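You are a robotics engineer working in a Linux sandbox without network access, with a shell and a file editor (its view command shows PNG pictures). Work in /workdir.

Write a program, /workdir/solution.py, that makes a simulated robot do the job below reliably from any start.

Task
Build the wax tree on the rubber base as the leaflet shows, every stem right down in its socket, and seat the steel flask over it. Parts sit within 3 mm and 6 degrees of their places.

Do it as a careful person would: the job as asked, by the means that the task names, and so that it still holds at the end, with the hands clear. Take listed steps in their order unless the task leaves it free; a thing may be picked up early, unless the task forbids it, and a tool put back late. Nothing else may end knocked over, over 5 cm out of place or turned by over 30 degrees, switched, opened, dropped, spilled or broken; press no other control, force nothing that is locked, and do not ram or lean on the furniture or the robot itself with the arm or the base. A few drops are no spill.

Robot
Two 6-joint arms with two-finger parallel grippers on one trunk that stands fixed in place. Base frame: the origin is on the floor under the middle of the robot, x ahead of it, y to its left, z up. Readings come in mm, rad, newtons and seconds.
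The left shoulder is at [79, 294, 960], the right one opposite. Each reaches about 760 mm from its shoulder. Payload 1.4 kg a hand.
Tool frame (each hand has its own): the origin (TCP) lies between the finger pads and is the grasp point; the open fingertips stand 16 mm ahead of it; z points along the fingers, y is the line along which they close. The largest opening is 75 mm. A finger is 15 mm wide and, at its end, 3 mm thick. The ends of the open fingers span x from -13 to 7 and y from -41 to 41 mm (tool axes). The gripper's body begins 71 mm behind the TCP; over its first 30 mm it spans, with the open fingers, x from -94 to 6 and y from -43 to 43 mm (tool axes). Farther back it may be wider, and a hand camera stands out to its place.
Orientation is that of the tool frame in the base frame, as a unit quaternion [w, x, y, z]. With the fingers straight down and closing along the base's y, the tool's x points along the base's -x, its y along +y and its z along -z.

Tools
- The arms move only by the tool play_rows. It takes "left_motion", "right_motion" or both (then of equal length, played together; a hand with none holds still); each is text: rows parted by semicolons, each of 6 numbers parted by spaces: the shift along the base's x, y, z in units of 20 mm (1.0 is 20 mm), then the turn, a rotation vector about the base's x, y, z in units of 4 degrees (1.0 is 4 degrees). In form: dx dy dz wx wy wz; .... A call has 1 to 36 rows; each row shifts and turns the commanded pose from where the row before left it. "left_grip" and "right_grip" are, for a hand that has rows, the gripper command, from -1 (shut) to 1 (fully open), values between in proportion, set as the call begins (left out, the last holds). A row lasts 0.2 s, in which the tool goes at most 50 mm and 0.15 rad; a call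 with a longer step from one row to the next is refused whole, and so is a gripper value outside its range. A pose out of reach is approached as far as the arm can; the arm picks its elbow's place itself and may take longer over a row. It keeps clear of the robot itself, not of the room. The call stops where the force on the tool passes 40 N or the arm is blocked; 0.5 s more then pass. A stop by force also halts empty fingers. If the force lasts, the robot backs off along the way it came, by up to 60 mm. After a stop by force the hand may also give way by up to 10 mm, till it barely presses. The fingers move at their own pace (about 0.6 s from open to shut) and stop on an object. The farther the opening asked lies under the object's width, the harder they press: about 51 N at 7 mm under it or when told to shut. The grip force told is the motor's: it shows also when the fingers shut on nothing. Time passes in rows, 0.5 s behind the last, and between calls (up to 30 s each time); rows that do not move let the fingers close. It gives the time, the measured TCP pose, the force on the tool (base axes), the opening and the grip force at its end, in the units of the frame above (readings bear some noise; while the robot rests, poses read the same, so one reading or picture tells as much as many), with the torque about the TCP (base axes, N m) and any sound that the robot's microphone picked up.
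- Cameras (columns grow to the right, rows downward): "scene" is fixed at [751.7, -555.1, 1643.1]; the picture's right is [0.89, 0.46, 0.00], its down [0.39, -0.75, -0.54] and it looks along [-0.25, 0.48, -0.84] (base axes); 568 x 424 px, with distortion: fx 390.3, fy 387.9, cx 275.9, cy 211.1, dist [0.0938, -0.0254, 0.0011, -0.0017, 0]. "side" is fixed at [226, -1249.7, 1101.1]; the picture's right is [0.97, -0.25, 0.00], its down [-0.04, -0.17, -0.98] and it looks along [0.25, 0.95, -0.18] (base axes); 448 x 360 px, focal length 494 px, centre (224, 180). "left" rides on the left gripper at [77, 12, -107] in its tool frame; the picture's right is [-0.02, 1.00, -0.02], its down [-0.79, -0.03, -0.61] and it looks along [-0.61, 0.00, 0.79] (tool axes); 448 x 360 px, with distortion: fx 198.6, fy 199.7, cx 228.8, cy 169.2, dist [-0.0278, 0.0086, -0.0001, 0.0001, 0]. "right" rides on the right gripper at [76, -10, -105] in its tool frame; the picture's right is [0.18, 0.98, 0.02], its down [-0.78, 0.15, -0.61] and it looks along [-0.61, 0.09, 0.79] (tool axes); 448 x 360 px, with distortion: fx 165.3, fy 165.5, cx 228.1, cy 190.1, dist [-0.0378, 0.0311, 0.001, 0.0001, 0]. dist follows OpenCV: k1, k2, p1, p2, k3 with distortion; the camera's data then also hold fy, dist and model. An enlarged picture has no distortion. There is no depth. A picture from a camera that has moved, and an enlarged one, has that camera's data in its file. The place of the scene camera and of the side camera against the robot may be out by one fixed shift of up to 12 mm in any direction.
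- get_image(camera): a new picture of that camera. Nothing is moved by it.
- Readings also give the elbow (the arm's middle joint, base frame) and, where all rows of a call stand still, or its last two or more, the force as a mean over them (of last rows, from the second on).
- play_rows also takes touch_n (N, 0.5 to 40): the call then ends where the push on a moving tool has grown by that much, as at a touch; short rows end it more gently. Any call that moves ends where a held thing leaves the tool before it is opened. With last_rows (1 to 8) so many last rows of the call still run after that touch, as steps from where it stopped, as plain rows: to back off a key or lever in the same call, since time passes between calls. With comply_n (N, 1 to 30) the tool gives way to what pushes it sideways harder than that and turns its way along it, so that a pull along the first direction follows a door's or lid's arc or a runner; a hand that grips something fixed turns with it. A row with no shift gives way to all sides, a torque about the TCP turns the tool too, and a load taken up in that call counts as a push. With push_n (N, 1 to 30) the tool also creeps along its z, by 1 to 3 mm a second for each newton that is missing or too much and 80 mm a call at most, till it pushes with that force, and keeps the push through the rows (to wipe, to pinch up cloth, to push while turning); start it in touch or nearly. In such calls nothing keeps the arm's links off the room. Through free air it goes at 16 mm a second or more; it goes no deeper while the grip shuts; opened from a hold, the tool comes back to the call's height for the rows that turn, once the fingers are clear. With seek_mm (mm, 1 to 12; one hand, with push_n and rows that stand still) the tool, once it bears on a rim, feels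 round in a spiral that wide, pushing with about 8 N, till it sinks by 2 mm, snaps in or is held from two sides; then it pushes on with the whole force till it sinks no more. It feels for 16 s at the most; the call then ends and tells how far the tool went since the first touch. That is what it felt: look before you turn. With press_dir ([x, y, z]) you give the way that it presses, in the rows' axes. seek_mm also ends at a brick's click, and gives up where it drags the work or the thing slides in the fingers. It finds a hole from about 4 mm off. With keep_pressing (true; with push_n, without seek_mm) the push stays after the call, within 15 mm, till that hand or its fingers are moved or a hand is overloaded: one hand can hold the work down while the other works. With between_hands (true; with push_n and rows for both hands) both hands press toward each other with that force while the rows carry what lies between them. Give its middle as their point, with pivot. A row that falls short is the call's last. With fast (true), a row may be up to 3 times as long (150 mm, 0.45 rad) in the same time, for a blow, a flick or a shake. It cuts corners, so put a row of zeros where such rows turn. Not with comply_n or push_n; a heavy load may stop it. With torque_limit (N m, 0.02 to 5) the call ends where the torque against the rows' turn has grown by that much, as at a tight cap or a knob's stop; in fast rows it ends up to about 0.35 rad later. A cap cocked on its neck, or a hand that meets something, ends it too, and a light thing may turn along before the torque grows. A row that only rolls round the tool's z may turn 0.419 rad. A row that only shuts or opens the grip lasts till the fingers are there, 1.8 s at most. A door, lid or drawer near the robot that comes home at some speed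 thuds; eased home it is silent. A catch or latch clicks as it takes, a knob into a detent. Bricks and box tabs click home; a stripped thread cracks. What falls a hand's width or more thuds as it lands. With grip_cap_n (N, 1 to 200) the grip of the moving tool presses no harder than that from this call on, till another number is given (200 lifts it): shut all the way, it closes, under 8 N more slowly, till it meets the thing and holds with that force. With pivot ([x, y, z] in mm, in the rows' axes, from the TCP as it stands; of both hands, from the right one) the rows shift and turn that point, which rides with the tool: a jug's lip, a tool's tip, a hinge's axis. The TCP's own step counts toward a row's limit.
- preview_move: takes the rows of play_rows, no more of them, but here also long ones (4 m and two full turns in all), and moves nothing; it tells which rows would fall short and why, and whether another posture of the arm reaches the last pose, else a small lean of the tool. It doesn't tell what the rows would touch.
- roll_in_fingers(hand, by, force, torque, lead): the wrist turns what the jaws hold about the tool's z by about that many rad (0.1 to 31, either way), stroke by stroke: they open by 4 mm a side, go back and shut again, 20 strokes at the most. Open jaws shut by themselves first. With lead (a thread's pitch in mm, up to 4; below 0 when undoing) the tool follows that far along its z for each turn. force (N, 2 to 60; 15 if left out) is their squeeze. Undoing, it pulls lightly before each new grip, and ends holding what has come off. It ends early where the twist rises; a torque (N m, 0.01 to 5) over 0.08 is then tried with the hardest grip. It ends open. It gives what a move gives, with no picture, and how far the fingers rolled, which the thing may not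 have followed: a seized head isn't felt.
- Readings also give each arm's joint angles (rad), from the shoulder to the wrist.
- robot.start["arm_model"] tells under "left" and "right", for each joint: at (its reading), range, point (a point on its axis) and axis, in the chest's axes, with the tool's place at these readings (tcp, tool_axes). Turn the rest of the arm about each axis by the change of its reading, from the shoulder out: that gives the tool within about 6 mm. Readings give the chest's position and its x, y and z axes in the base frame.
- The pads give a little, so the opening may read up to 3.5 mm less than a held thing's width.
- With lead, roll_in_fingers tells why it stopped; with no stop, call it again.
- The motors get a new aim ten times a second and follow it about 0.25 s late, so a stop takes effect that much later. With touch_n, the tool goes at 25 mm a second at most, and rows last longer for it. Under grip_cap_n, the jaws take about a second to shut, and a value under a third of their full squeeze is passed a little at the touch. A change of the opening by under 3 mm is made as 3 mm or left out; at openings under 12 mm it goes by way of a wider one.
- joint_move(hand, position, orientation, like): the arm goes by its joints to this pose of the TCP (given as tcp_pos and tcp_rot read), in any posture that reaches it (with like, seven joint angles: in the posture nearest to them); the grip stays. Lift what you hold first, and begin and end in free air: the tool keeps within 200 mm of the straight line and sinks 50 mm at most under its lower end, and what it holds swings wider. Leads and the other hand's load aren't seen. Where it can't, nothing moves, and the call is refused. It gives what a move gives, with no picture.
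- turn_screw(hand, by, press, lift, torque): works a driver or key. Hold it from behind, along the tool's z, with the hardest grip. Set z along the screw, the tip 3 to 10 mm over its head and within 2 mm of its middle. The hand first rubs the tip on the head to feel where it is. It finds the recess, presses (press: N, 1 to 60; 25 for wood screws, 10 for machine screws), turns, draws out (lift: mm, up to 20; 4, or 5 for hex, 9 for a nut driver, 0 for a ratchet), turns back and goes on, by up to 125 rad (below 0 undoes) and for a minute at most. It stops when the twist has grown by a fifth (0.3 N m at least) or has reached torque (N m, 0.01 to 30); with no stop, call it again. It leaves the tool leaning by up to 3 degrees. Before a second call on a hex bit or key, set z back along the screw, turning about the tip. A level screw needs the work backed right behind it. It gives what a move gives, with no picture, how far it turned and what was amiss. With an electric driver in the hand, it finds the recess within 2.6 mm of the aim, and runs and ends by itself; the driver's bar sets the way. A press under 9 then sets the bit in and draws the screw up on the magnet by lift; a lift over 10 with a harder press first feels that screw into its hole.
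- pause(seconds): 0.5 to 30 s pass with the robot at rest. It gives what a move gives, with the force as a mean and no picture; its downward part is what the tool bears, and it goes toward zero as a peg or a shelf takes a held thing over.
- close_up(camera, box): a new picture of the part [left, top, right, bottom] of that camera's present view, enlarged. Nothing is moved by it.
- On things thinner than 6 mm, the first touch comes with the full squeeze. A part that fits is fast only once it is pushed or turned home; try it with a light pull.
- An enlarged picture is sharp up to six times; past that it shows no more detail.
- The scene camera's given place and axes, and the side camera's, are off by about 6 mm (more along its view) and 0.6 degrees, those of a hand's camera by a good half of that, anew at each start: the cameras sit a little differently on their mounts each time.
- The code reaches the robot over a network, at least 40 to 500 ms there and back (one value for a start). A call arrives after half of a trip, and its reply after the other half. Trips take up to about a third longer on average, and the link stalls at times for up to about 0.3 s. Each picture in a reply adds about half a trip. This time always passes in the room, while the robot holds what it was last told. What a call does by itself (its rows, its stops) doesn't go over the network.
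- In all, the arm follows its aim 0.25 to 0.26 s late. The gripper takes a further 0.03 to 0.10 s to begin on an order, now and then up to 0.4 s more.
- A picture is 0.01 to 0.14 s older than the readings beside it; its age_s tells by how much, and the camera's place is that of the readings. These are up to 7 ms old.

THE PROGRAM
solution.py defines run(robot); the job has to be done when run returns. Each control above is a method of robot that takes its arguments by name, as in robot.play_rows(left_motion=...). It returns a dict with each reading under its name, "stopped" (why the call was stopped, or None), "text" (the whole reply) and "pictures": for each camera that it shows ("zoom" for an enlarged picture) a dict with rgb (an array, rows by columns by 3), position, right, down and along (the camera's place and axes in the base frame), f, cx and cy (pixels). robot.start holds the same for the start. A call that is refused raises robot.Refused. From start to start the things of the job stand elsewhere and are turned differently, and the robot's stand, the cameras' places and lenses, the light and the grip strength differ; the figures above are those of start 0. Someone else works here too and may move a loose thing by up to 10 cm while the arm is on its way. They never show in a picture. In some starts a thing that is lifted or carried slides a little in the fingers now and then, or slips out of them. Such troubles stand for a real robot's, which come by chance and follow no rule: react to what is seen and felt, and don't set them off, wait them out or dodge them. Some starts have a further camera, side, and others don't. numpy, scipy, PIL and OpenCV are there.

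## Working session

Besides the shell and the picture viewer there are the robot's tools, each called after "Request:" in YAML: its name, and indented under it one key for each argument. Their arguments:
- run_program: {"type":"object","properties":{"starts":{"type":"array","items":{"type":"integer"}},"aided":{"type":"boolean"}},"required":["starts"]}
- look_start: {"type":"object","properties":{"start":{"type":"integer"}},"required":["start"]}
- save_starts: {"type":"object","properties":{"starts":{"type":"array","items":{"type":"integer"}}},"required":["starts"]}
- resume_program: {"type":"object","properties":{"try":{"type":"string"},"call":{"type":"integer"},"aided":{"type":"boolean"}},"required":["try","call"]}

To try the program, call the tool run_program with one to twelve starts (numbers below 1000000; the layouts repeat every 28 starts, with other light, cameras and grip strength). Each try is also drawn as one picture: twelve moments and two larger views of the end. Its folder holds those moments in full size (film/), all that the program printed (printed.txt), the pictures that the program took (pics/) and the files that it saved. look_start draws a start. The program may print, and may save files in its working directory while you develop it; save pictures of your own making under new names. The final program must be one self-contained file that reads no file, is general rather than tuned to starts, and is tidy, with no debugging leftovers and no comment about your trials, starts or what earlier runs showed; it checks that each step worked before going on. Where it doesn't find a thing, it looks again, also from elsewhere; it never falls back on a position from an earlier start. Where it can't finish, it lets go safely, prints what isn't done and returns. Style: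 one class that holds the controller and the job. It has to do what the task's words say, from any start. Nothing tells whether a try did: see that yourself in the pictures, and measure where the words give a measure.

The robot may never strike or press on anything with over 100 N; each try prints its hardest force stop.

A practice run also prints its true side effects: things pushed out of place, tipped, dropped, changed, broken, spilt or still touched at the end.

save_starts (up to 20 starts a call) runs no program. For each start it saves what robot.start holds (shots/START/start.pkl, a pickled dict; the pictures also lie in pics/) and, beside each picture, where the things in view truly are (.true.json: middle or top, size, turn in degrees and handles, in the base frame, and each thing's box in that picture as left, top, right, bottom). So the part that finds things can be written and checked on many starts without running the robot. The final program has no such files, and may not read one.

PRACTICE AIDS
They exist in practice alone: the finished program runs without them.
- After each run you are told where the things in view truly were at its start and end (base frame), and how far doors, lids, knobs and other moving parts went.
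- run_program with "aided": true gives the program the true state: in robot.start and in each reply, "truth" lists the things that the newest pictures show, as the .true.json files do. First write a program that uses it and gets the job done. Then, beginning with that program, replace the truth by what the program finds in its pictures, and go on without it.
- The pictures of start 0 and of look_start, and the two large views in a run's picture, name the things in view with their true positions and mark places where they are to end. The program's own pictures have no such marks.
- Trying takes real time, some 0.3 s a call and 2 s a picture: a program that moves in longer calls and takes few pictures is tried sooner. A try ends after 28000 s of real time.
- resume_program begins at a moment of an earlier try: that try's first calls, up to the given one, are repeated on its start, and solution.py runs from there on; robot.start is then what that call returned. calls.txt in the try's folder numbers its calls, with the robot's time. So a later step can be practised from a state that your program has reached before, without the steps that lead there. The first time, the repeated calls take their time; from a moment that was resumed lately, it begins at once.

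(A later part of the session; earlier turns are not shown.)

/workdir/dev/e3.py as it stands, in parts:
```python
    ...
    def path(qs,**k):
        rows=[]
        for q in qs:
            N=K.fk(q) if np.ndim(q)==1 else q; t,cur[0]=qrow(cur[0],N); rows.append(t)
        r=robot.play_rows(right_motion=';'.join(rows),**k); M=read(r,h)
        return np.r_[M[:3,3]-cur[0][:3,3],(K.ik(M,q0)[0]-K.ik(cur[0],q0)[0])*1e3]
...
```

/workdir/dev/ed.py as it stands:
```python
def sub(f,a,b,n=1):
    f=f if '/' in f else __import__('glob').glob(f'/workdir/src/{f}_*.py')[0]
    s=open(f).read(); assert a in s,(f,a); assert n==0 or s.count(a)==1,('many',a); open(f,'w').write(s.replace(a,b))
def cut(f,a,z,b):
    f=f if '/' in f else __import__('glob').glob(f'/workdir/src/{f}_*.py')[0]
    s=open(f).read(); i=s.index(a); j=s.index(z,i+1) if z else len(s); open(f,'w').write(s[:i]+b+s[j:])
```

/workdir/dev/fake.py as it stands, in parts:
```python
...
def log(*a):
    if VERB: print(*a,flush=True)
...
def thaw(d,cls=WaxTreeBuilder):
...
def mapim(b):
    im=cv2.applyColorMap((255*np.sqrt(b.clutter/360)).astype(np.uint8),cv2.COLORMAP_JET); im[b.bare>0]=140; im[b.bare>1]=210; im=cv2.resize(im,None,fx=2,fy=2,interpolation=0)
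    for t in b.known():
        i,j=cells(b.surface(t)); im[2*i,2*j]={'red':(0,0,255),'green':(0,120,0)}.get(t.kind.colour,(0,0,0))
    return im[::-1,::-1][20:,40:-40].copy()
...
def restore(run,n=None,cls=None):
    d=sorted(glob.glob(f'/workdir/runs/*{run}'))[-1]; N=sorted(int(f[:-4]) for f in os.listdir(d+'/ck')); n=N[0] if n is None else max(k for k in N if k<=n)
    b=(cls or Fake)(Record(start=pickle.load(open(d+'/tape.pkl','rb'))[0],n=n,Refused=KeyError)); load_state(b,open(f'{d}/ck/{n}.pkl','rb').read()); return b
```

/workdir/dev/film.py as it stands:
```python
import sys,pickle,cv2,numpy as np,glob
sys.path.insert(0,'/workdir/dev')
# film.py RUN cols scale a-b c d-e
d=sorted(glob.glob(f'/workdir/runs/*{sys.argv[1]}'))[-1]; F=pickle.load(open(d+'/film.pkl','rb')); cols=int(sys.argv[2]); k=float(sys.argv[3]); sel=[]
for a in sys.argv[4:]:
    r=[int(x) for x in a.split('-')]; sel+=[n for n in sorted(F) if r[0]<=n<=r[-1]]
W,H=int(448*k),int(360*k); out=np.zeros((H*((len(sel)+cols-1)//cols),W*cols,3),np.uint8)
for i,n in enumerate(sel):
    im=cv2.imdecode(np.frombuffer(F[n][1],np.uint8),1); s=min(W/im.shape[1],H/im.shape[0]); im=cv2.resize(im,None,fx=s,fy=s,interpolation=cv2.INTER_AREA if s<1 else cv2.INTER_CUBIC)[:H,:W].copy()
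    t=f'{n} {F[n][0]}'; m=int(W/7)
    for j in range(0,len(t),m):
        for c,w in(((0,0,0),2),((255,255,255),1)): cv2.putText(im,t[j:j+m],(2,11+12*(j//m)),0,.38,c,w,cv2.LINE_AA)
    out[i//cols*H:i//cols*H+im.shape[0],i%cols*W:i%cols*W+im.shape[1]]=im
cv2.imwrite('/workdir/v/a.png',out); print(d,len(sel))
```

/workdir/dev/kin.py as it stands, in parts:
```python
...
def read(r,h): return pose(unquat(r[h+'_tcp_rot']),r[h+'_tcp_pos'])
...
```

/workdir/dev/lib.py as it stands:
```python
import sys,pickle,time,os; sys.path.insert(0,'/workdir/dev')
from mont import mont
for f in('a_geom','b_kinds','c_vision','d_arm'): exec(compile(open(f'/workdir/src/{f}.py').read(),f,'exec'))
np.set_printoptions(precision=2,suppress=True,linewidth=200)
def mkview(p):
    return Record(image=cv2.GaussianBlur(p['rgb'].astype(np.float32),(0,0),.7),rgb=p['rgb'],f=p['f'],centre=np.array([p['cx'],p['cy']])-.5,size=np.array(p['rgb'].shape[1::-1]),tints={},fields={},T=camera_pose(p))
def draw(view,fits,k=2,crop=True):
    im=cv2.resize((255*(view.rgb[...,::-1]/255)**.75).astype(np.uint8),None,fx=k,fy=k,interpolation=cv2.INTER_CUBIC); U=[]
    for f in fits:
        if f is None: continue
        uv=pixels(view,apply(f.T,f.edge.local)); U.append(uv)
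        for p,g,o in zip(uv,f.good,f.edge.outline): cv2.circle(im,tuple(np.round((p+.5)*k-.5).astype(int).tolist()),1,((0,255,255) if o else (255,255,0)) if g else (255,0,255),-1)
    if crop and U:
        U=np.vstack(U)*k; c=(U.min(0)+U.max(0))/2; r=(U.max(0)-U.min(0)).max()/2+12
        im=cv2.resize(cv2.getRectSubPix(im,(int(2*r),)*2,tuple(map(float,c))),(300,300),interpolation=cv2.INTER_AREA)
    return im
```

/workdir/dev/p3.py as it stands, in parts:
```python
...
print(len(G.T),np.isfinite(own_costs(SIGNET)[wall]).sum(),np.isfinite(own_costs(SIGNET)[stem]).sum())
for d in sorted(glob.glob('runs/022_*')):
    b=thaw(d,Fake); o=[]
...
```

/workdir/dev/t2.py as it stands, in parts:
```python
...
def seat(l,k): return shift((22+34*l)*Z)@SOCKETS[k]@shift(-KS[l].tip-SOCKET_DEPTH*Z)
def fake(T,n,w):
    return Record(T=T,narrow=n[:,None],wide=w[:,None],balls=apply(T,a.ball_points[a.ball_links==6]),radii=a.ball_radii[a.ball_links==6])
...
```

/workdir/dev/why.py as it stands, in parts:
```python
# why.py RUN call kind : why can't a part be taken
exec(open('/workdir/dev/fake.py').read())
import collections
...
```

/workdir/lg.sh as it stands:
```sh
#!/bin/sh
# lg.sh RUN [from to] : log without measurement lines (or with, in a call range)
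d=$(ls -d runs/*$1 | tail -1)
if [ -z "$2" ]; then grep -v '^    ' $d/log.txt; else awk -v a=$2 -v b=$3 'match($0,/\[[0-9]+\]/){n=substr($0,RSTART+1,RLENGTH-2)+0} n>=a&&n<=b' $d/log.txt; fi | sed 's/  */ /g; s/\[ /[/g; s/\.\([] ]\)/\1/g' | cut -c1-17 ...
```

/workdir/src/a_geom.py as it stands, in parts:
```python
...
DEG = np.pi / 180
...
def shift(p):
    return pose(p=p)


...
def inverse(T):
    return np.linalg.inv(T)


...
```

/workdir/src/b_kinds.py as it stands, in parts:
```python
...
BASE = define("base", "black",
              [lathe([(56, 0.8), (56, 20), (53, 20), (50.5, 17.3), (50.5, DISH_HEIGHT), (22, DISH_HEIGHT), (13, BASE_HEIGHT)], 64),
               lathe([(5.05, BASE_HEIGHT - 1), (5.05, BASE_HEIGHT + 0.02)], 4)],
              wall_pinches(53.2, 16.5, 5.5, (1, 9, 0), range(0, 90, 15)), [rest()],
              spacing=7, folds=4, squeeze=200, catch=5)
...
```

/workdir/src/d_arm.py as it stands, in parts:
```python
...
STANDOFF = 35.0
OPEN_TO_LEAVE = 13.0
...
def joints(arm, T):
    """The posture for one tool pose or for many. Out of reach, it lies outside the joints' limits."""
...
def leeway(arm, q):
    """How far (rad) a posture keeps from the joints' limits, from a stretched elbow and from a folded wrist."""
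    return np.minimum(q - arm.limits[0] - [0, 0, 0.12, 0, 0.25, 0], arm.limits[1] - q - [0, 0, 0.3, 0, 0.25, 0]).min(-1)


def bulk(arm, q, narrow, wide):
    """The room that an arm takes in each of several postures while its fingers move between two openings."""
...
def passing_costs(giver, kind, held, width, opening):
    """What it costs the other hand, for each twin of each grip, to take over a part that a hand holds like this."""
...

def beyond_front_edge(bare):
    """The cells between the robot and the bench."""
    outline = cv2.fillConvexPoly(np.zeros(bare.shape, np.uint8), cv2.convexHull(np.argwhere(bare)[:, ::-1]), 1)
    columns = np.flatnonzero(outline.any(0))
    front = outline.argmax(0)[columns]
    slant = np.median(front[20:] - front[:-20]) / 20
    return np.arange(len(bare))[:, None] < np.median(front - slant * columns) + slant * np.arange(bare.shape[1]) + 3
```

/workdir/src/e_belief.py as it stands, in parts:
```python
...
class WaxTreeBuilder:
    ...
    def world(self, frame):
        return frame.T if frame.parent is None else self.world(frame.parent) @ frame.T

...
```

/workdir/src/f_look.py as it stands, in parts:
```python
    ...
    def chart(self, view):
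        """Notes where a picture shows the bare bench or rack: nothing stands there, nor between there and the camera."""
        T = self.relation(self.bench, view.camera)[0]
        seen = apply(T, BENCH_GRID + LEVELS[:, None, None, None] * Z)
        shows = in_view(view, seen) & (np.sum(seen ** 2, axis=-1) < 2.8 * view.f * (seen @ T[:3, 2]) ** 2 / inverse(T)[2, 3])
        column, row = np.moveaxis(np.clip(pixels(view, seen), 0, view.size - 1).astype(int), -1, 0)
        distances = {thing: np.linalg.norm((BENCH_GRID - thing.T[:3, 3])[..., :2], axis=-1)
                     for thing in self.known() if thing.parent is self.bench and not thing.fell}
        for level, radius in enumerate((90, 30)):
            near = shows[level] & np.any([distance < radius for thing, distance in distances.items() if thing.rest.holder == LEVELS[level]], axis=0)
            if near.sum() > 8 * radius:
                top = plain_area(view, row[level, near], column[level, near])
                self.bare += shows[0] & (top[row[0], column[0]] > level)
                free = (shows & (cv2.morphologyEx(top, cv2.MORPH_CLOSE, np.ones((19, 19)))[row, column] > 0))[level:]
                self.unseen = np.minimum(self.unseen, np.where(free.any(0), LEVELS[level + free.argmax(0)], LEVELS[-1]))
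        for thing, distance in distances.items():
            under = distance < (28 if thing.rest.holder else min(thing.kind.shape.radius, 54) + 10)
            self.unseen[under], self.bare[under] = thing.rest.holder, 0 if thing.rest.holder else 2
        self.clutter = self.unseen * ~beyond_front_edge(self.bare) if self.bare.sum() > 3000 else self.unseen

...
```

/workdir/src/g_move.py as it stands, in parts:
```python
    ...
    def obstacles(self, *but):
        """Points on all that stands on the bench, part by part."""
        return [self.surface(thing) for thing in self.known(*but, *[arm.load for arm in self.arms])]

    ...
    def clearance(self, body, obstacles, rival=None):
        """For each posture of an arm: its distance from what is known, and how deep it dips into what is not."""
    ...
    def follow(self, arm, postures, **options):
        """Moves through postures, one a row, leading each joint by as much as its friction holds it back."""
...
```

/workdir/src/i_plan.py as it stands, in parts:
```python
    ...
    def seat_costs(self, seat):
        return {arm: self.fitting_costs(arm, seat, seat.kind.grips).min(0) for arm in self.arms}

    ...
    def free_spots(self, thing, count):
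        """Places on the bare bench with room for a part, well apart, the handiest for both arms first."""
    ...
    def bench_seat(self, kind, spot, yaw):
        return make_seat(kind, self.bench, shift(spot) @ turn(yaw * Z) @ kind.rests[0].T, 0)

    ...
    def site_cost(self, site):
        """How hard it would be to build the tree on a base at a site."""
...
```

View /workdir/v/a.png

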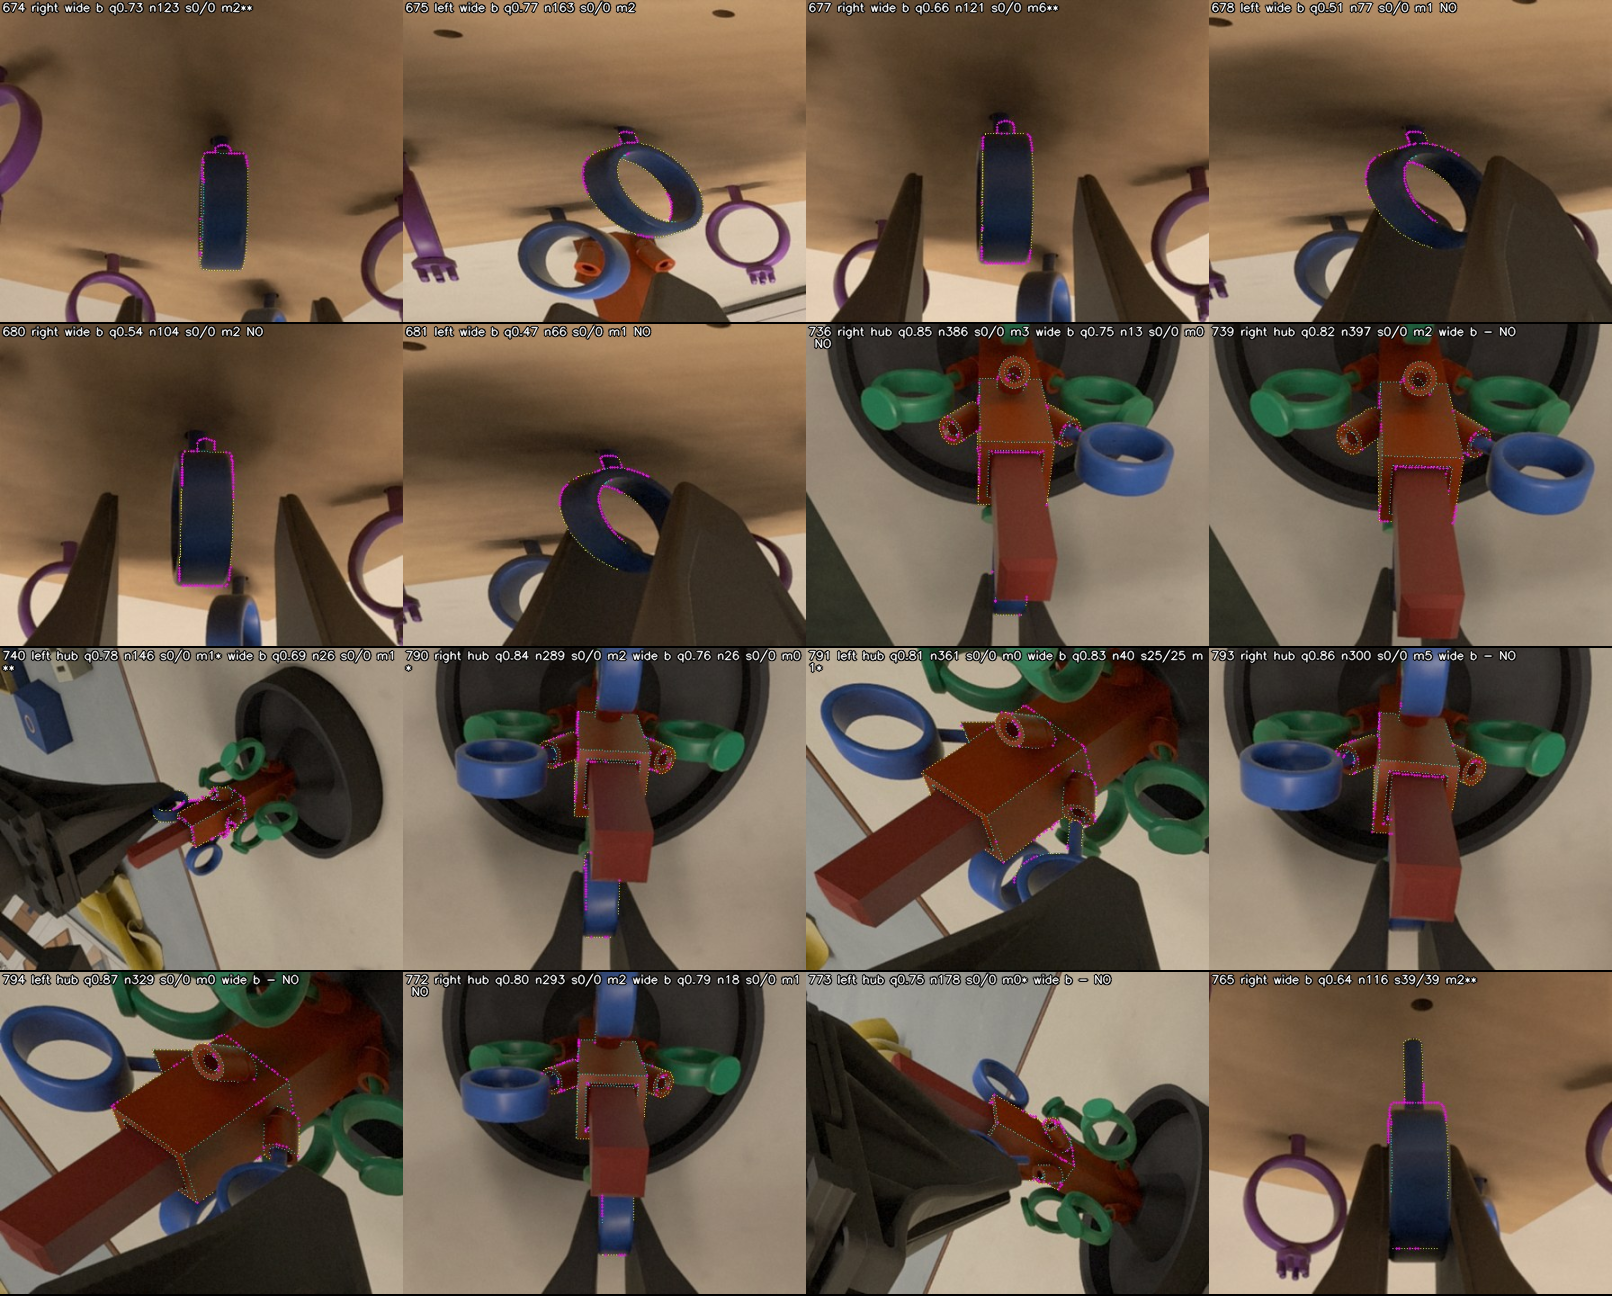

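```bash
cd /workdir; export OMP_NUM_THREADS=1 OPENBLAS_NUM_THREADS=1; grep -h "^site" runs/030_*/log.txt; ./lg.sh 030_start29 | sed -n '/INSERT wide/,$p' | cut -c1-100 | sed -n '28,130p'; cat > dev/maps.py <<'E'
exec(open('/workdir/dev/fake.py').read())
ims=[]
for r in sys.argv[1:]:
    im=mapim(restore(r)); cv2.putText(im,r,(5,15),0,.5,(255,255,255),1); ims.append(im)
cv2.imwrite('v/a.png',np.vstack([np.hstack(ims[i:i+3]) for i in range(0,len(ims),3)]))
E
python3 dev/maps.py 030_start{29,32,34,35,36,41}
```

```text
site [414. -61.] 40 19
site [ 495. -147.] 40 22
site [ 556. -217.] 71 27
site [497.  35.] 56 19
site [ 364. -179.] 26 19
site [539. -60.] 93 19
site [ 399. -112.] 32 19
site [ 407. -166.] 41 19
site [455.  20.] 34 19
site [470. -48.] 36 19
site [329. -89.] 32 21
 ck [688]
costs [12 12] [12 15]
PICK wide band [511 173 765] left 7.9 [-0.8 0 -0.6 10 -0 11 ] pitch 40
 turn 3.77 0 3.77 1.32
 dock [694] 0 [-0.8 1.2 -36.5] [1 0 -0] F [-0 0 2]
 dock [697] 0 [0.8 3.6 1.4] [-1 0 0] F [-1 0 1]
 dock [700] 0 [0.5 0.4 -0.8] [-0 0 0] F [-2 0 1]
 closed 7.5 46.8
 in hand [-1.1 0.2 -1.1 -0 -2.9 1.2]
 ck [704]
 direct 11.9 passing inf
INSERT wide band left [0.51 -0.28 0.82]
 fit [707] [-0.1 1 29.6] [0.2 1.5 -0.2] F [-4 4 -1] lag [-0.6 -0.5 0.5]
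 fit [710] [-2.1 -2.8 8 ] [0.2 0.3 0.2] F [2 -3 0] lag [-0.4 2.5 3.1]
 fit [713] [-0.6 -0.4 6.7] [-0.2 -0.3 -0.3] F [2 -3 0] lag [1.3 0.5 2.9]
 fit [716] [-0.3 -0.2 1.1] [0 -0.6 -0.4] F [1 -2 -0] lag [2.8 0.1 3 ]
 fit [719] [-0.7 -0.2 -0.5] [0.6 0.9 -0.4] F [2 -2 0] lag [-2.4 0.3 -0.8]
 fit [724] [0.1 0 0.1] [-0.3 -4.7 0 ] F [0 0 -0] lag [2.1 1 3.9]
 ck [724]
costs [12] [12]
PICK wide band [464 191 765] left 7.9 [-0.5 0 -0.9 2.5 0 13 ] pitch 60
 turn 3.47 0 3.47 1.06
 dock [730] 0 [-2.1 -0.8 -36.1] [-1 -0 -1] F [-0 -1 1]
 dock [733] 0 [-1.1 -2.4 0.5] [1 -0 0] F [-1 0 1]
 dock [736] 0 [0.1 -1.2 0.2] [0 0 -0] F [-2 -0 1]
 closed 7.5 46.1
 in hand [-1 0.3 -0.2 1.6 -0.5 -1.2]
 ck [740]
 direct inf passing inf
ASIDE wide band 0.9414780091478759
 ck [746]
SEARCH wide band
TROUBLE [751] a wide band was missing
 ck [751]
costs [9] [9]
PICK wide band [429 15 751] right 7.9 [0.3 -0 -0.9 -4 -0 18 ] pitch 43
 turn 3.1 0 3.1 0.86
 dock [759] 0 [7.9 -1.7 -28 ] [1 0 -1] F [-2 -2 1]
 dock [762] 0 [-1.5 -0.5 -1.6] [-0 1 0] F [0 0 0]
 dock [765] 0 [-0.3 0.8 -1.4] [-0 1 0] F [0 0 2]
 closed 7.2 47.1
 in hand [-0.8 0.1 -1.8 -0.5 0.2 0.2]
 ck [769]
 direct 5.4 passing inf
INSERT wide band right [-0.28 -0.5 0.82]
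 fit [774] [1.4 1.8 29.4] [-1 0.7 1.2] F [-0 0 1] lag [1.5 -0.2 0.8]
 fit [777] [-0.2 0.8 9 ] [0.2 -2.9 -0.1] F [-2 -1 -1] lag [-1.5 -0.5 -0.1]
 fit [780] [-1.2 -0.4 6.9] [1.3 -0.8 -0.6] F [-1 -2 -0] lag [-1.6 0 1.9]
 fit [783] [0.5 -0.4 9.2] [-0.2 -0.1 -0.2] F [-1 -1 -0] lag [0.4 0.1 0.3]
 fit [786] [0.2 -0.3 3.1] [0.6 0.4 -1 ] F [-1 -1 -0] lag [-0.1 -0.1 -0.8]
 fit [789] [1.5 -0.1 -1.2] [0.3 1.7 0.1] F [-1 -1 1] lag [0.2 -0.1 0.2]
[791] !! ["right joints allow a turn about the tool's z of: [2.443, -1.745]", 'heard: thud']
TROUBLE [794] the wide band is not where it was
 ck [794]
 turn 6.08 27 6.13 3.26
SEARCH wide band
costs [11] [11]
PICK wide band [316 -112 765] right 7.9 [-0.3 0 -0.9 10 0 11 ] pitch 70
 turn 3.07 0 3.07 0.82
 dock [901] 0 [-4.7 -1.3 -39.4] [-1 -1 -0] F [1 0 1]
 dock [904] 0 [-4.6 -0.3 1.4] [1 1 -1] F [-1 -1 0]
 dock [907] 0 [-1.1 -1.1 -1 ] [0 -0 -0] F [-2 -2 0]
 closed 2.0 21.2
TROUBLE [911] the right hand did not get hold of the wide band
 ck [911]
costs [12] [12]
PICK wide band [317 -113 763] right 7.9 [-0.3 0 -0.9 10 0 11 ] pitch 69
 turn 2.56 0 2.56 0.76
 dock [918] 0 [3.5 2.7 -34.1] [-1 0 -1] F [1 2 -1]
 dock [921] 0 [-2.3 -0.9 0.1] [0 -0 -0] F [-2 -1 0]
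 dock [924] 0 [-1.7 -0.7 0.5] [-0 -0 0] F [-1 -2 1]
 dock [927] 0 [0.5 0.6 -0 ] [0 -0 0] F [-0 -0 1]
 closed 7.0 35.6
TROUBLE [931] the wide band is not where it was
 ck [931]
 turn 1.12 23 2.14 1.34
 direct inf passing 29.6
PASS 21.1 77 [498 -65 961] 7.9 [-0.5 0 -0.9 4 0 18 ]
 dock [945] 0 [-0.5 -1.2 -35.6] [1 1 -1] F [1 0 1]
 dock [948] 0 [-1.9 1.5 -0.6] [-1 -1 1] F [-2 1 0]
 dock [951] 0 [-0.7 0.5 1.4] [-1 0 0] F [-2 1 1]
 closed 7.2 44.0
 in hand [-0.5 0.1 1.6 0.7 -1.2 0 ]
 ck [957]
 direct 12.1 passing inf
INSERT wide band left [-0.28 -0.5 0.82]
TROUBLE [961] the wide band is not where it was
 ck [961]
Traceback (most recent call last):
 File "solution.py", line 2058, in run
 File "solution.py", line 2066, in main
 File "solution.py", line 1951, in build
 File "solution.py", line 2021, in checkpoint
KeyError: 'gave up'
```

View /workdir/v/a.png

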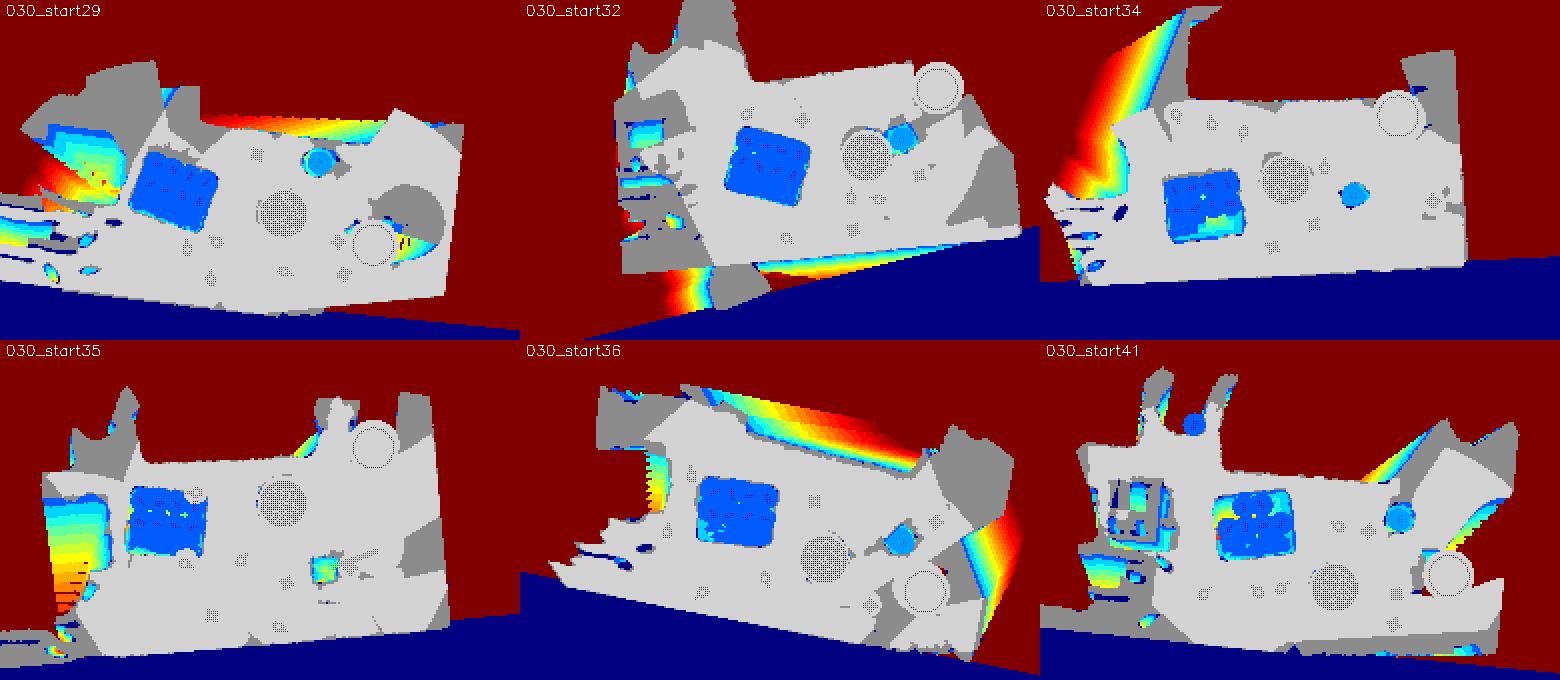

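```bash
cd /workdir; ./lg.sh 030_start29 769 794 | cut -c1-100; python3 dev/film.py 030_start29 4 0.9 773-774 779-794
```

```text
 [769] left wide b q0.40 n122 s0/28 m2 NO [2.2 -3.9 -2.8 -0.9 0.2 1 ]
 in hand [-0.8 0.1 -1.8 -0.5 0.2 0.2]
 ck [769]
 direct 5.4 passing inf
INSERT wide band right [-0.28 -0.5 0.82]
 [773] right hub q0.77 n78 s0/0 m0* [-0.6 -1.2 -0.5 -0.2 -0.5 -1.9]
 [773] right wide b q0.79 n42 s0/0 m2 [-0.6 0.2 -1.4 0.2 0.2 0.1]
 [774] left hub q0.57 n183 s0/0 m1 NO [-0.2 -3.2 -1.8 -0.4 -0.5 1.3]
 [774] left wide b q0.41 n105 s0/24 m1 NO [3.5 -0.6 -4.7 0.2 0.9 0 ]
 fit [774] [1.4 1.8 29.4] [-1 0.7 1.2] F [-0 0 1] lag [1.5 -0.2 0.8]
 [776] right hub q0.76 n81 s0/0 m1 [-1.5 -1.2 0.1 -0.2 -0.2 -0.1]
 [776] right wide b q0.80 n47 s0/0 m2 [0.5 0.1 1.2 -0 0 -0 ]
 [777] left hub q0.57 n201 s0/0 m1 NO [0.6 -2.2 -2.4 -0.9 -0.3 1.5]
 [777] left wide b q0.87 n107 s6/6 m2 [3.8 0.4 -4.7 -0.2 -2.8 -0.2]
 fit [777] [-0.2 0.8 9 ] [0.2 -2.9 -0.1] F [-2 -1 -1] lag [-1.5 -0.5 -0.1]
 [779] right hub q0.64 n96 s0/0 m0** [-1.5 -0.8 -0.8 -0.1 -0.1 0.2]
 [779] right wide b q0.76 n43 s0/0 m4* [1.1 -0 4.7 0.7 -1.5 0.1]
 [780] left hub q0.69 n151 s0/0 m2** [2.4 0.8 0.8 -0.4 -0.6 0.6]
 [780] left wide b q0.89 n89 s0/0 m1 [2.2 1.7 -0.1 0.3 -0.2 0.1]
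 fit [780] [-1.2 -0.4 6.9] [1.3 -0.8 -0.6] F [-1 -2 -0] lag [-1.6 0 1.9]
 [782] right hub q0.68 n93 s0/0 m1** [-2.3 -0.2 -1.7 -0.1 0.1 -0.1]
 [782] right wide b q0.76 n47 s0/0 m2 [0.6 0 1 0.1 -0.3 -0.1]
 [783] left hub q0.80 n207 s0/0 m2 [-0.9 -0.6 0.6 -0.2 -0.2 0.4]
 [783] left wide b q0.82 n91 s1/3 m0 [1.6 1.6 0.1 0.1 -0 -0 ]
 fit [783] [0.5 -0.4 9.2] [-0.2 -0.1 -0.2] F [-1 -1 -0] lag [0.4 0.1 0.3]
 [785] right hub q0.59 n84 s0/0 m3 NO [-3.5 -0.2 -2.5 0.2 -0.9 0.3]
 [785] right wide b q0.89 n56 s0/0 m1 [0.5 0 1.2 0.6 -0.1 -0.1]
 [786] left hub q0.77 n199 s0/0 m1 [-1.9 -1.4 1.1 -0.2 -0.6 1 ]
 [786] left wide b q0.92 n70 s0/0 m0 [1.8 2 -0.2 -0.1 0.1 0.1]
 fit [786] [0.2 -0.3 3.1] [0.6 0.4 -1 ] F [-1 -1 -0] lag [-0.1 -0.1 -0.8]
 [788] right hub q0.59 n49 s0/0 m2 NO [-3.8 -0.6 -0.6 -0 -0.1 -0.6]
 [788] right wide b q0.79 n47 s0/0 m1 [0.4 0.1 1.4 0.2 0.2 -0.1]
 [789] left hub q0.67 n193 s0/0 m6** [-4 -2.5 1.9 -0.4 -2 0.6]
 [789] left wide b q0.86 n44 s0/0 m0 [2.7 2.9 0.1 0 -0 0.2]
 fit [789] [1.5 -0.1 -1.2] [0.3 1.7 0.1] F [-1 -1 1] lag [0.2 -0.1 0.2]
[791] !! ["right joints allow a turn about the tool's z of: [2.443, -1.745]", 'heard: thud']
 [793] right hub q0.87 n264 s0/0 m2 [-2.7 1.2 -2.4 -0.3 -0.6 0.7]
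 [793] right wide b - NO 
 [794] left hub q0.73 n195 s0/0 m0** [-0 -0.4 0.1 0 -0 0.2]
 [794] left wide b - NO 
TROUBLE [794] the wide band is not where it was
 ck [794]
 turn 6.08 27 6.13 3.26
/workdir/runs/030_start29 12
```

View /workdir/v/a.png

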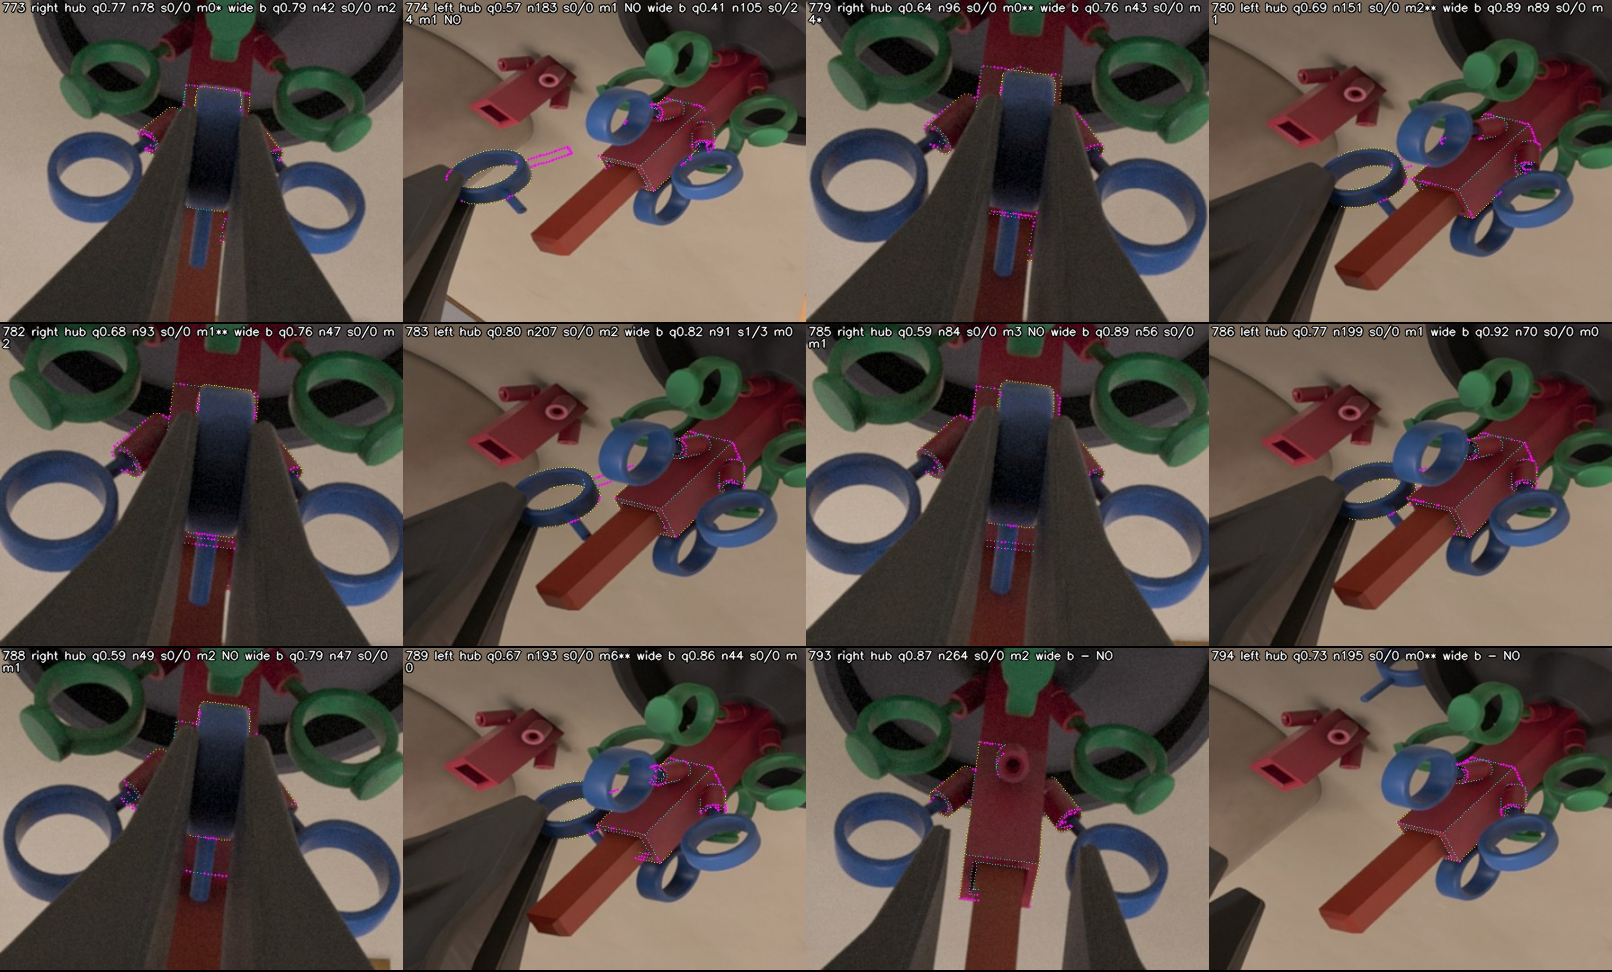

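```bash
cd /workdir; export OMP_NUM_THREADS=1 OPENBLAS_NUM_THREADS=1
python3 - <<'E'
import re,glob
for f in sorted(glob.glob('/workdir/runs/030_*/log.txt')):
    o=[];n=0
    for l in open(f):
        m=re.match(r' +\[(\d+)\] (\w+) (.*) q([\d.]+) n(\d+) s(\d+)/(\d+)',l)
        if m and int(m[7])>=10:
            n+=1
            if int(m[6])<.35*int(m[7]): o.append(f'{m[1]}{m[2][0]} {m[3][:3]} q{m[4]} n{m[5]} {m[6]}/{m[7]}')
    print(f[14:25],n,o)
E
cat > dev/t1.py <<'E'
exec(open('/workdir/dev/fake.py').read())
b=restore('030_start29',740); a=b.arms[0]; seat=a.load.bound_for; T=b.world(seat); k=seat.kind
def info(tools,w):
    st=joints(a,np.array([tools,tools@shift(-STANDOFF*Z),shift((seat.clear+22)*T[:3,2])@tools])); print(leeway(a,st).T)
    print(np.array([b.clearance(bulk(a,q,w,w+OPEN_TO_LEAVE),b.obstacles())[0] for q in st]).T)
info(T@k.twins@inverse(a.load.T),a.width); info(T@k.twins@a.grip.T,a.grip.width)
print({x.name:c.min() for x,c in b.seat_costs(seat).items()})
c=passing_costs(a,k,a.load.T,a.width,13); print(np.isfinite(c).sum(), (c+b.seat_costs(seat)[a.other]).min())
E
python3 dev/t1.py
```

```text
030_start29 113 ['759l wid q0.39 n200 0/29', '762l wid q0.40 n107 0/28', '765l wid q0.40 n95 0/28', '769l wid q0.40 n122 0/28', '774l wid q0.41 n105 0/24', '835r fin q0.46 n93 2/29', '930r wid q0.53 n89 4/27', '944l wid q0.42 n78 0/22', '947l wid q0.42 n76 0/23', '950l wid q0.42 n89 0/22', '961r wid q0.45 n76 0/17']
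030_start31 8 []
030_start32 136 ['406l sig q0.46 n73 0/16', '544r sig q0.68 n246 6/21']
030_start34 5 []
030_start35 4 []
030_start36 170 ['426l sig q0.54 n181 1/14', '459l sig q0.40 n78 0/14']
030_start37 180 []
030_start38 5 []
030_start39 167 ['361r sig q0.48 n150 0/14', '365r sig q0.48 n177 0/14']
030_start41 92 []
[[ 0.16  0.   -0.01]
 [-1.02 -1.16 -1.13]]
[[12.45 18.65 32.86]
 [ 0.97  9.91 21.96]]
[[ 0.23  0.08  0.07]
 [-1.04 -1.19 -1.15]]
[[11.75 17.86 31.81]
 [ 4.81  9.91 20.94]]
{'left': np.float64(9.548553126112289), 'right': np.float64(1.5456548450150316)}
8 inf
```

```bash
cd /workdir; export OMP_NUM_THREADS=1 OPENBLAS_NUM_THREADS=1; python3 - <<'E'
exec(open('/workdir/dev/ed.py').read())
cut('d',"\n\ndef beyond_front_edge",None,'''
def beyond_front_edge(bare):
    """The cells between the robot and the bench: its edge is the straight line along which the bare top ends most often."""
    columns = np.flatnonzero(bare.any(0))
    front = bare.argmax(0)[columns]
    lines = front[:-25, None] + ((front[25:] - front[:-25]) / (columns[25:] - columns[:-25]))[:, None] * (np.arange(bare.shape[1]) - columns[:-25, None])
    ahead = lines[:, columns] - front
    return np.arange(len(bare))[:, None] < lines[np.argmax((np.abs(ahead) < 2).sum(1) - (ahead > 3).sum(1))] + 3
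''')
sub('f',"beyond_front_edge(self.bare) if self.bare.sum() > 3000","beyond_front_edge(self.bare > 1) if np.sum(self.bare > 1) > 3000")
E
cat > dev/t1.py <<'E'
exec(open('/workdir/dev/fake.py').read())
ims=[]
for d in sorted(glob.glob('runs/022_*')+glob.glob('runs/029_*')+glob.glob('runs/030_*')):
    if not os.path.exists(d+'/ck') and '022' not in d: continue
    b=thaw(d,Fake) if '022' in d else restore(d[5:]); b.clutter=b.unseen*~beyond_front_edge(b.bare>1)
    im=cv2.resize(mapim(b),None,fx=.62,fy=.62,interpolation=cv2.INTER_AREA); cv2.putText(im,d[5:],(5,15),0,.5,(255,255,255),1); ims.append(im)
    if d.endswith('30_start32'):
        for s in b.free_spots(b.base,8): print(s,[round(b.site_cost(b.bench_seat(BASE,s,y*DEG))) for y in range(0,90,15)])
ims+=[0*im]*(-len(ims)%5); cv2.imwrite('v/a.png',np.vstack([np.hstack(ims[i:i+5]) for i in range(0,len(ims),5)]))
E
python3 dev/t1.py
```

```text
[375.  75.   0.] [33, 29, 20, 19, 28, 28]
[385. 115.   0.] [30, 29, 21, 29, 28, 28]
[385. -95.   0.] [27, 26, 26, 23, 23, 25]
[ 540. -215.    0.] [43, 41, 46, 46, 46, 45]
[ 685. -140.    0.] [168, 167, 168, 168, 204, 168]
[ 420. -345.    0.] [27, 27, 30, 30, 27, 27]
[675. 160.   0.] [167, 169, 170, 168, 167, 167]
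[725. 160.   0.] [168, 204, 206, 171, 168, 168]
```

View /workdir/v/a.png

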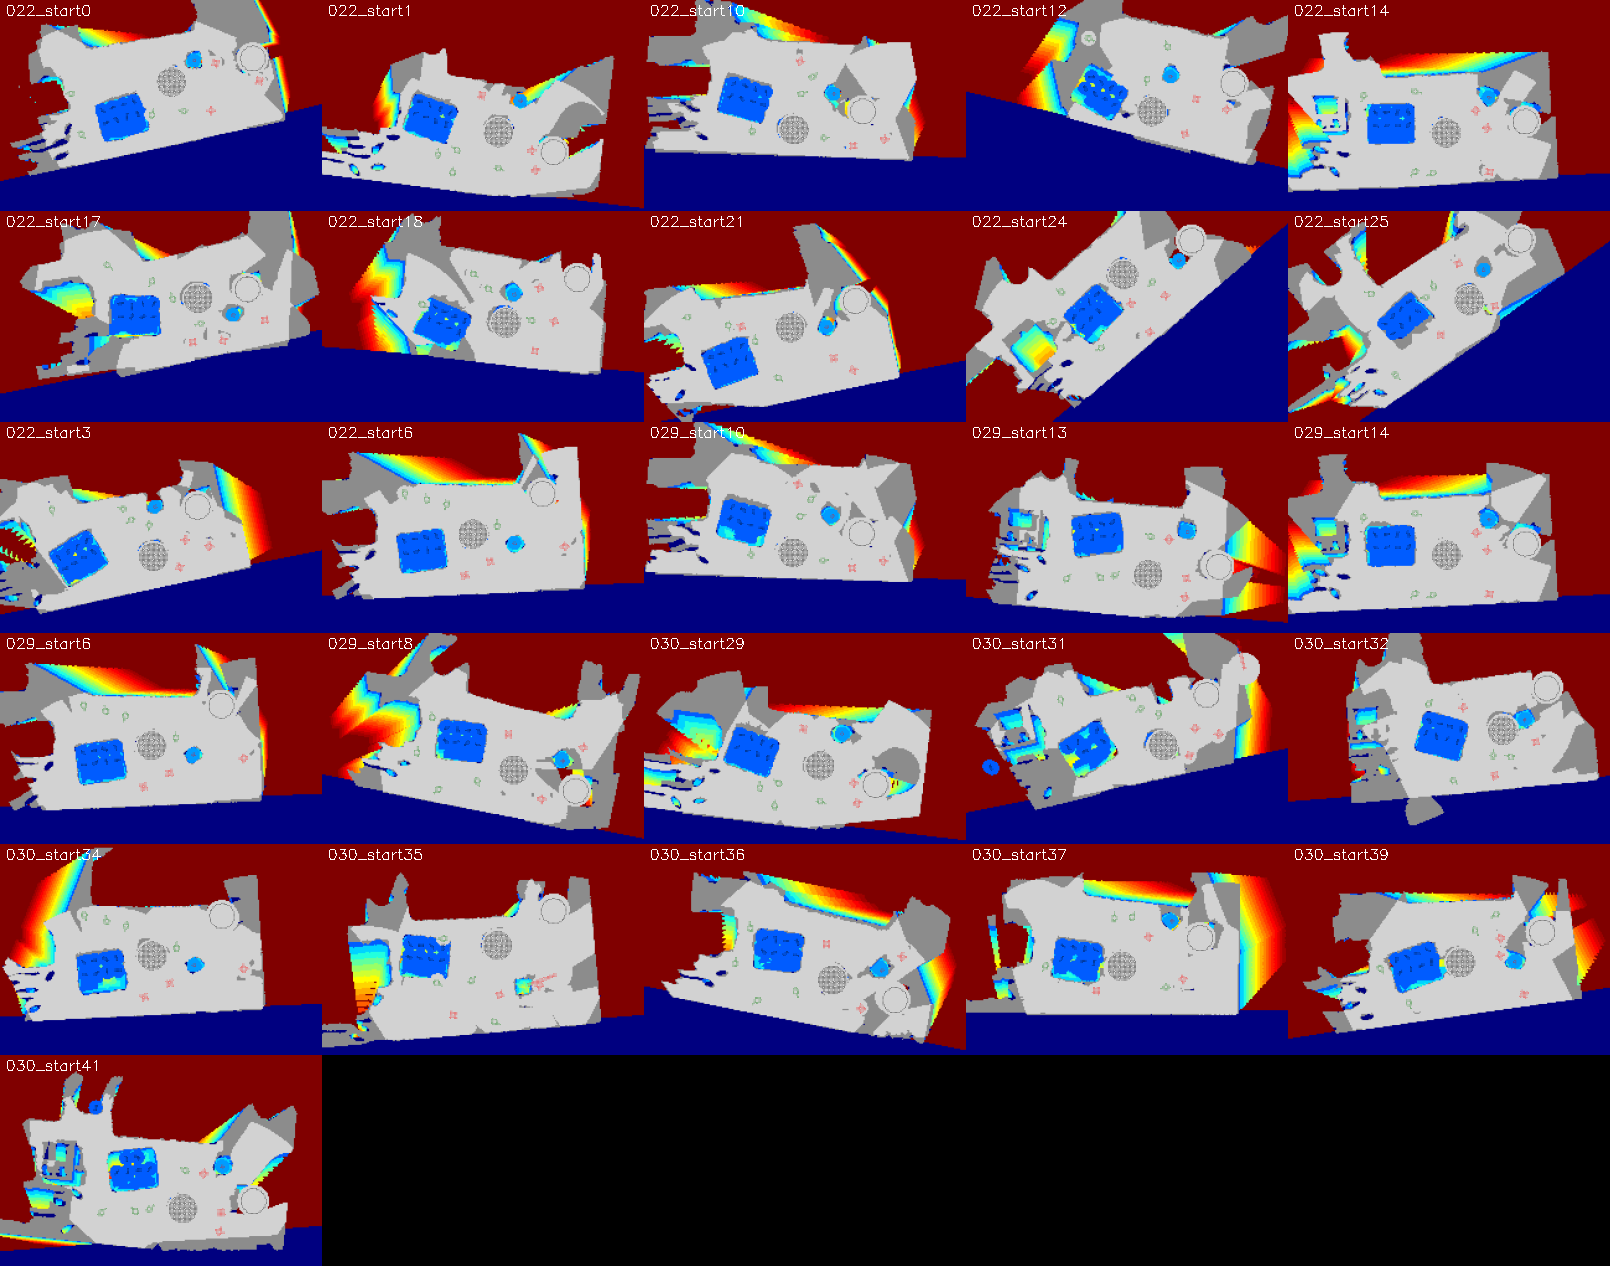

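Request:
save_starts:
  starts: [40,41,42,43,44,45,46,47,48,49,50,51,52,53,54,55,56,58,68,73]

```text
shots/40: start.pkl, pics/000_scene.true.json, pics/000_right.true.json, pics/000_left.true.json, pics/000_side.true.json
shots/41: start.pkl, pics/000_scene.true.json, pics/000_right.true.json, pics/000_left.true.json, pics/000_side.true.json
shots/42: start.pkl, pics/000_scene.true.json, pics/000_right.true.json, pics/000_left.true.json, pics/000_side.true.json
shots/43: start.pkl, pics/000_scene.true.json, pics/000_right.true.json, pics/000_left.true.json, pics/000_side.true.json
shots/44: start.pkl, pics/000_scene.true.json, pics/000_right.true.json, pics/000_left.true.json, pics/000_side.true.json
shots/45: start.pkl, pics/000_scene.true.json, pics/000_right.true.json, pics/000_left.true.json, pics/000_side.true.json
shots/46: start.pkl, pics/000_scene.true.json, pics/000_right.true.json, pics/000_left.true.json, pics/000_side.true.json
shots/47: start.pkl, pics/000_scene.true.json, pics/000_right.true.json, pics/000_left.true.json, pics/000_side.true.json
shots/48: start.pkl, pics/000_scene.true.json, pics/000_right.true.json, pics/000_left.true.json, pics/000_side.true.json
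shots/49: start.pkl, pics/000_scene.true.json, pics/000_right.true.json, pics/000_left.true.json, pics/000_side.true.json
shots/50: start.pkl, pics/000_scene.true.json, pics/000_right.true.json, pics/000_left.true.json, pics/000_side.true.json
shots/51: start.pkl, pics/000_scene.true.json, pics/000_right.true.json, pics/000_left.true.json, pics/000_side.true.json
shots/52: start.pkl, pics/000_scene.true.json, pics/000_right.true.json, pics/000_left.true.json, pics/000_side.true.json
shots/53: start.pkl, pics/000_scene.true.json, pics/000_right.true.json, pics/000_left.true.json, pics/000_side.true.json
shots/54: start.pkl, pics/000_scene.true.json, pics/000_right.true.json, pics/000_left.true.json, pics/000_side.true.json
shots/55: start.pkl, pics/000_scene.true.json, pics/000_right.true.json, pics/000_left.true.json, pics/000_side.true.json
shots/56: start.pkl, pics/000_scene.true.json, pics/000_right.true.json, pics/000_left.true.json, pics/000_side.true.json
shots/58: start.pkl, pics/000_scene.true.json, pics/000_right.true.json, pics/000_left.true.json, pics/000_side.true.json
shots/68: start.pkl, pics/000_scene.true.json, pics/000_right.true.json, pics/000_left.true.json, pics/000_side.true.json
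shots/73: start.pkl, pics/000_scene.true.json, pics/000_right.true.json, pics/000_left.true.json, pics/000_side.true.json
```

Request:
save_starts:
  starts: [74,80,81,96,101,102,108,109,124,152,1000,2001,30002,40003,500004,600005,700006,800007,900008,123456]

```text
shots/74: start.pkl, pics/000_scene.true.json, pics/000_right.true.json, pics/000_left.true.json, pics/000_side.true.json
shots/80: start.pkl, pics/000_scene.true.json, pics/000_right.true.json, pics/000_left.true.json, pics/000_side.true.json
shots/81: start.pkl, pics/000_scene.true.json, pics/000_right.true.json, pics/000_left.true.json, pics/000_side.true.json
shots/96: start.pkl, pics/000_scene.true.json, pics/000_right.true.json, pics/000_left.true.json, pics/000_side.true.json
shots/101: start.pkl, pics/000_scene.true.json, pics/000_right.true.json, pics/000_left.true.json, pics/000_side.true.json
shots/102: start.pkl, pics/000_scene.true.json, pics/000_right.true.json, pics/000_left.true.json, pics/000_side.true.json
shots/108: start.pkl, pics/000_scene.true.json, pics/000_right.true.json, pics/000_left.true.json, pics/000_side.true.json
shots/109: start.pkl, pics/000_scene.true.json, pics/000_right.true.json, pics/000_left.true.json, pics/000_side.true.json
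shots/124: start.pkl, pics/000_scene.true.json, pics/000_right.true.json, pics/000_left.true.json, pics/000_side.true.json
shots/152: start.pkl, pics/000_scene.true.json, pics/000_right.true.json, pics/000_left.true.json, pics/000_side.true.json
shots/1000: start.pkl, pics/000_scene.true.json, pics/000_right.true.json, pics/000_left.true.json, pics/000_side.true.json
shots/2001: start.pkl, pics/000_scene.true.json, pics/000_right.true.json, pics/000_left.true.json, pics/000_side.true.json
shots/30002: start.pkl, pics/000_scene.true.json, pics/000_right.true.json, pics/000_left.true.json, pics/000_side.true.json
shots/40003: start.pkl, pics/000_scene.true.json, pics/000_right.true.json, pics/000_left.true.json, pics/000_side.true.json
shots/500004: start.pkl, pics/000_scene.true.json, pics/000_right.true.json, pics/000_left.true.json, pics/000_side.true.json
shots/600005: start.pkl, pics/000_scene.true.json, pics/000_right.true.json, pics/000_left.true.json, pics/000_side.true.json
shots/700006: start.pkl, pics/000_scene.true.json, pics/000_right.true.json, pics/000_left.true.json, pics/000_side.true.json
shots/800007: start.pkl, pics/000_scene.true.json, pics/000_right.true.json, pics/000_left.true.json, pics/000_side.true.json
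shots/900008: start.pkl, pics/000_scene.true.json, pics/000_right.true.json, pics/000_left.true.json, pics/000_side.true.json
shots/123456: start.pkl, pics/000_scene.true.json, pics/000_right.true.json, pics/000_left.true.json, pics/000_side.true.json
```

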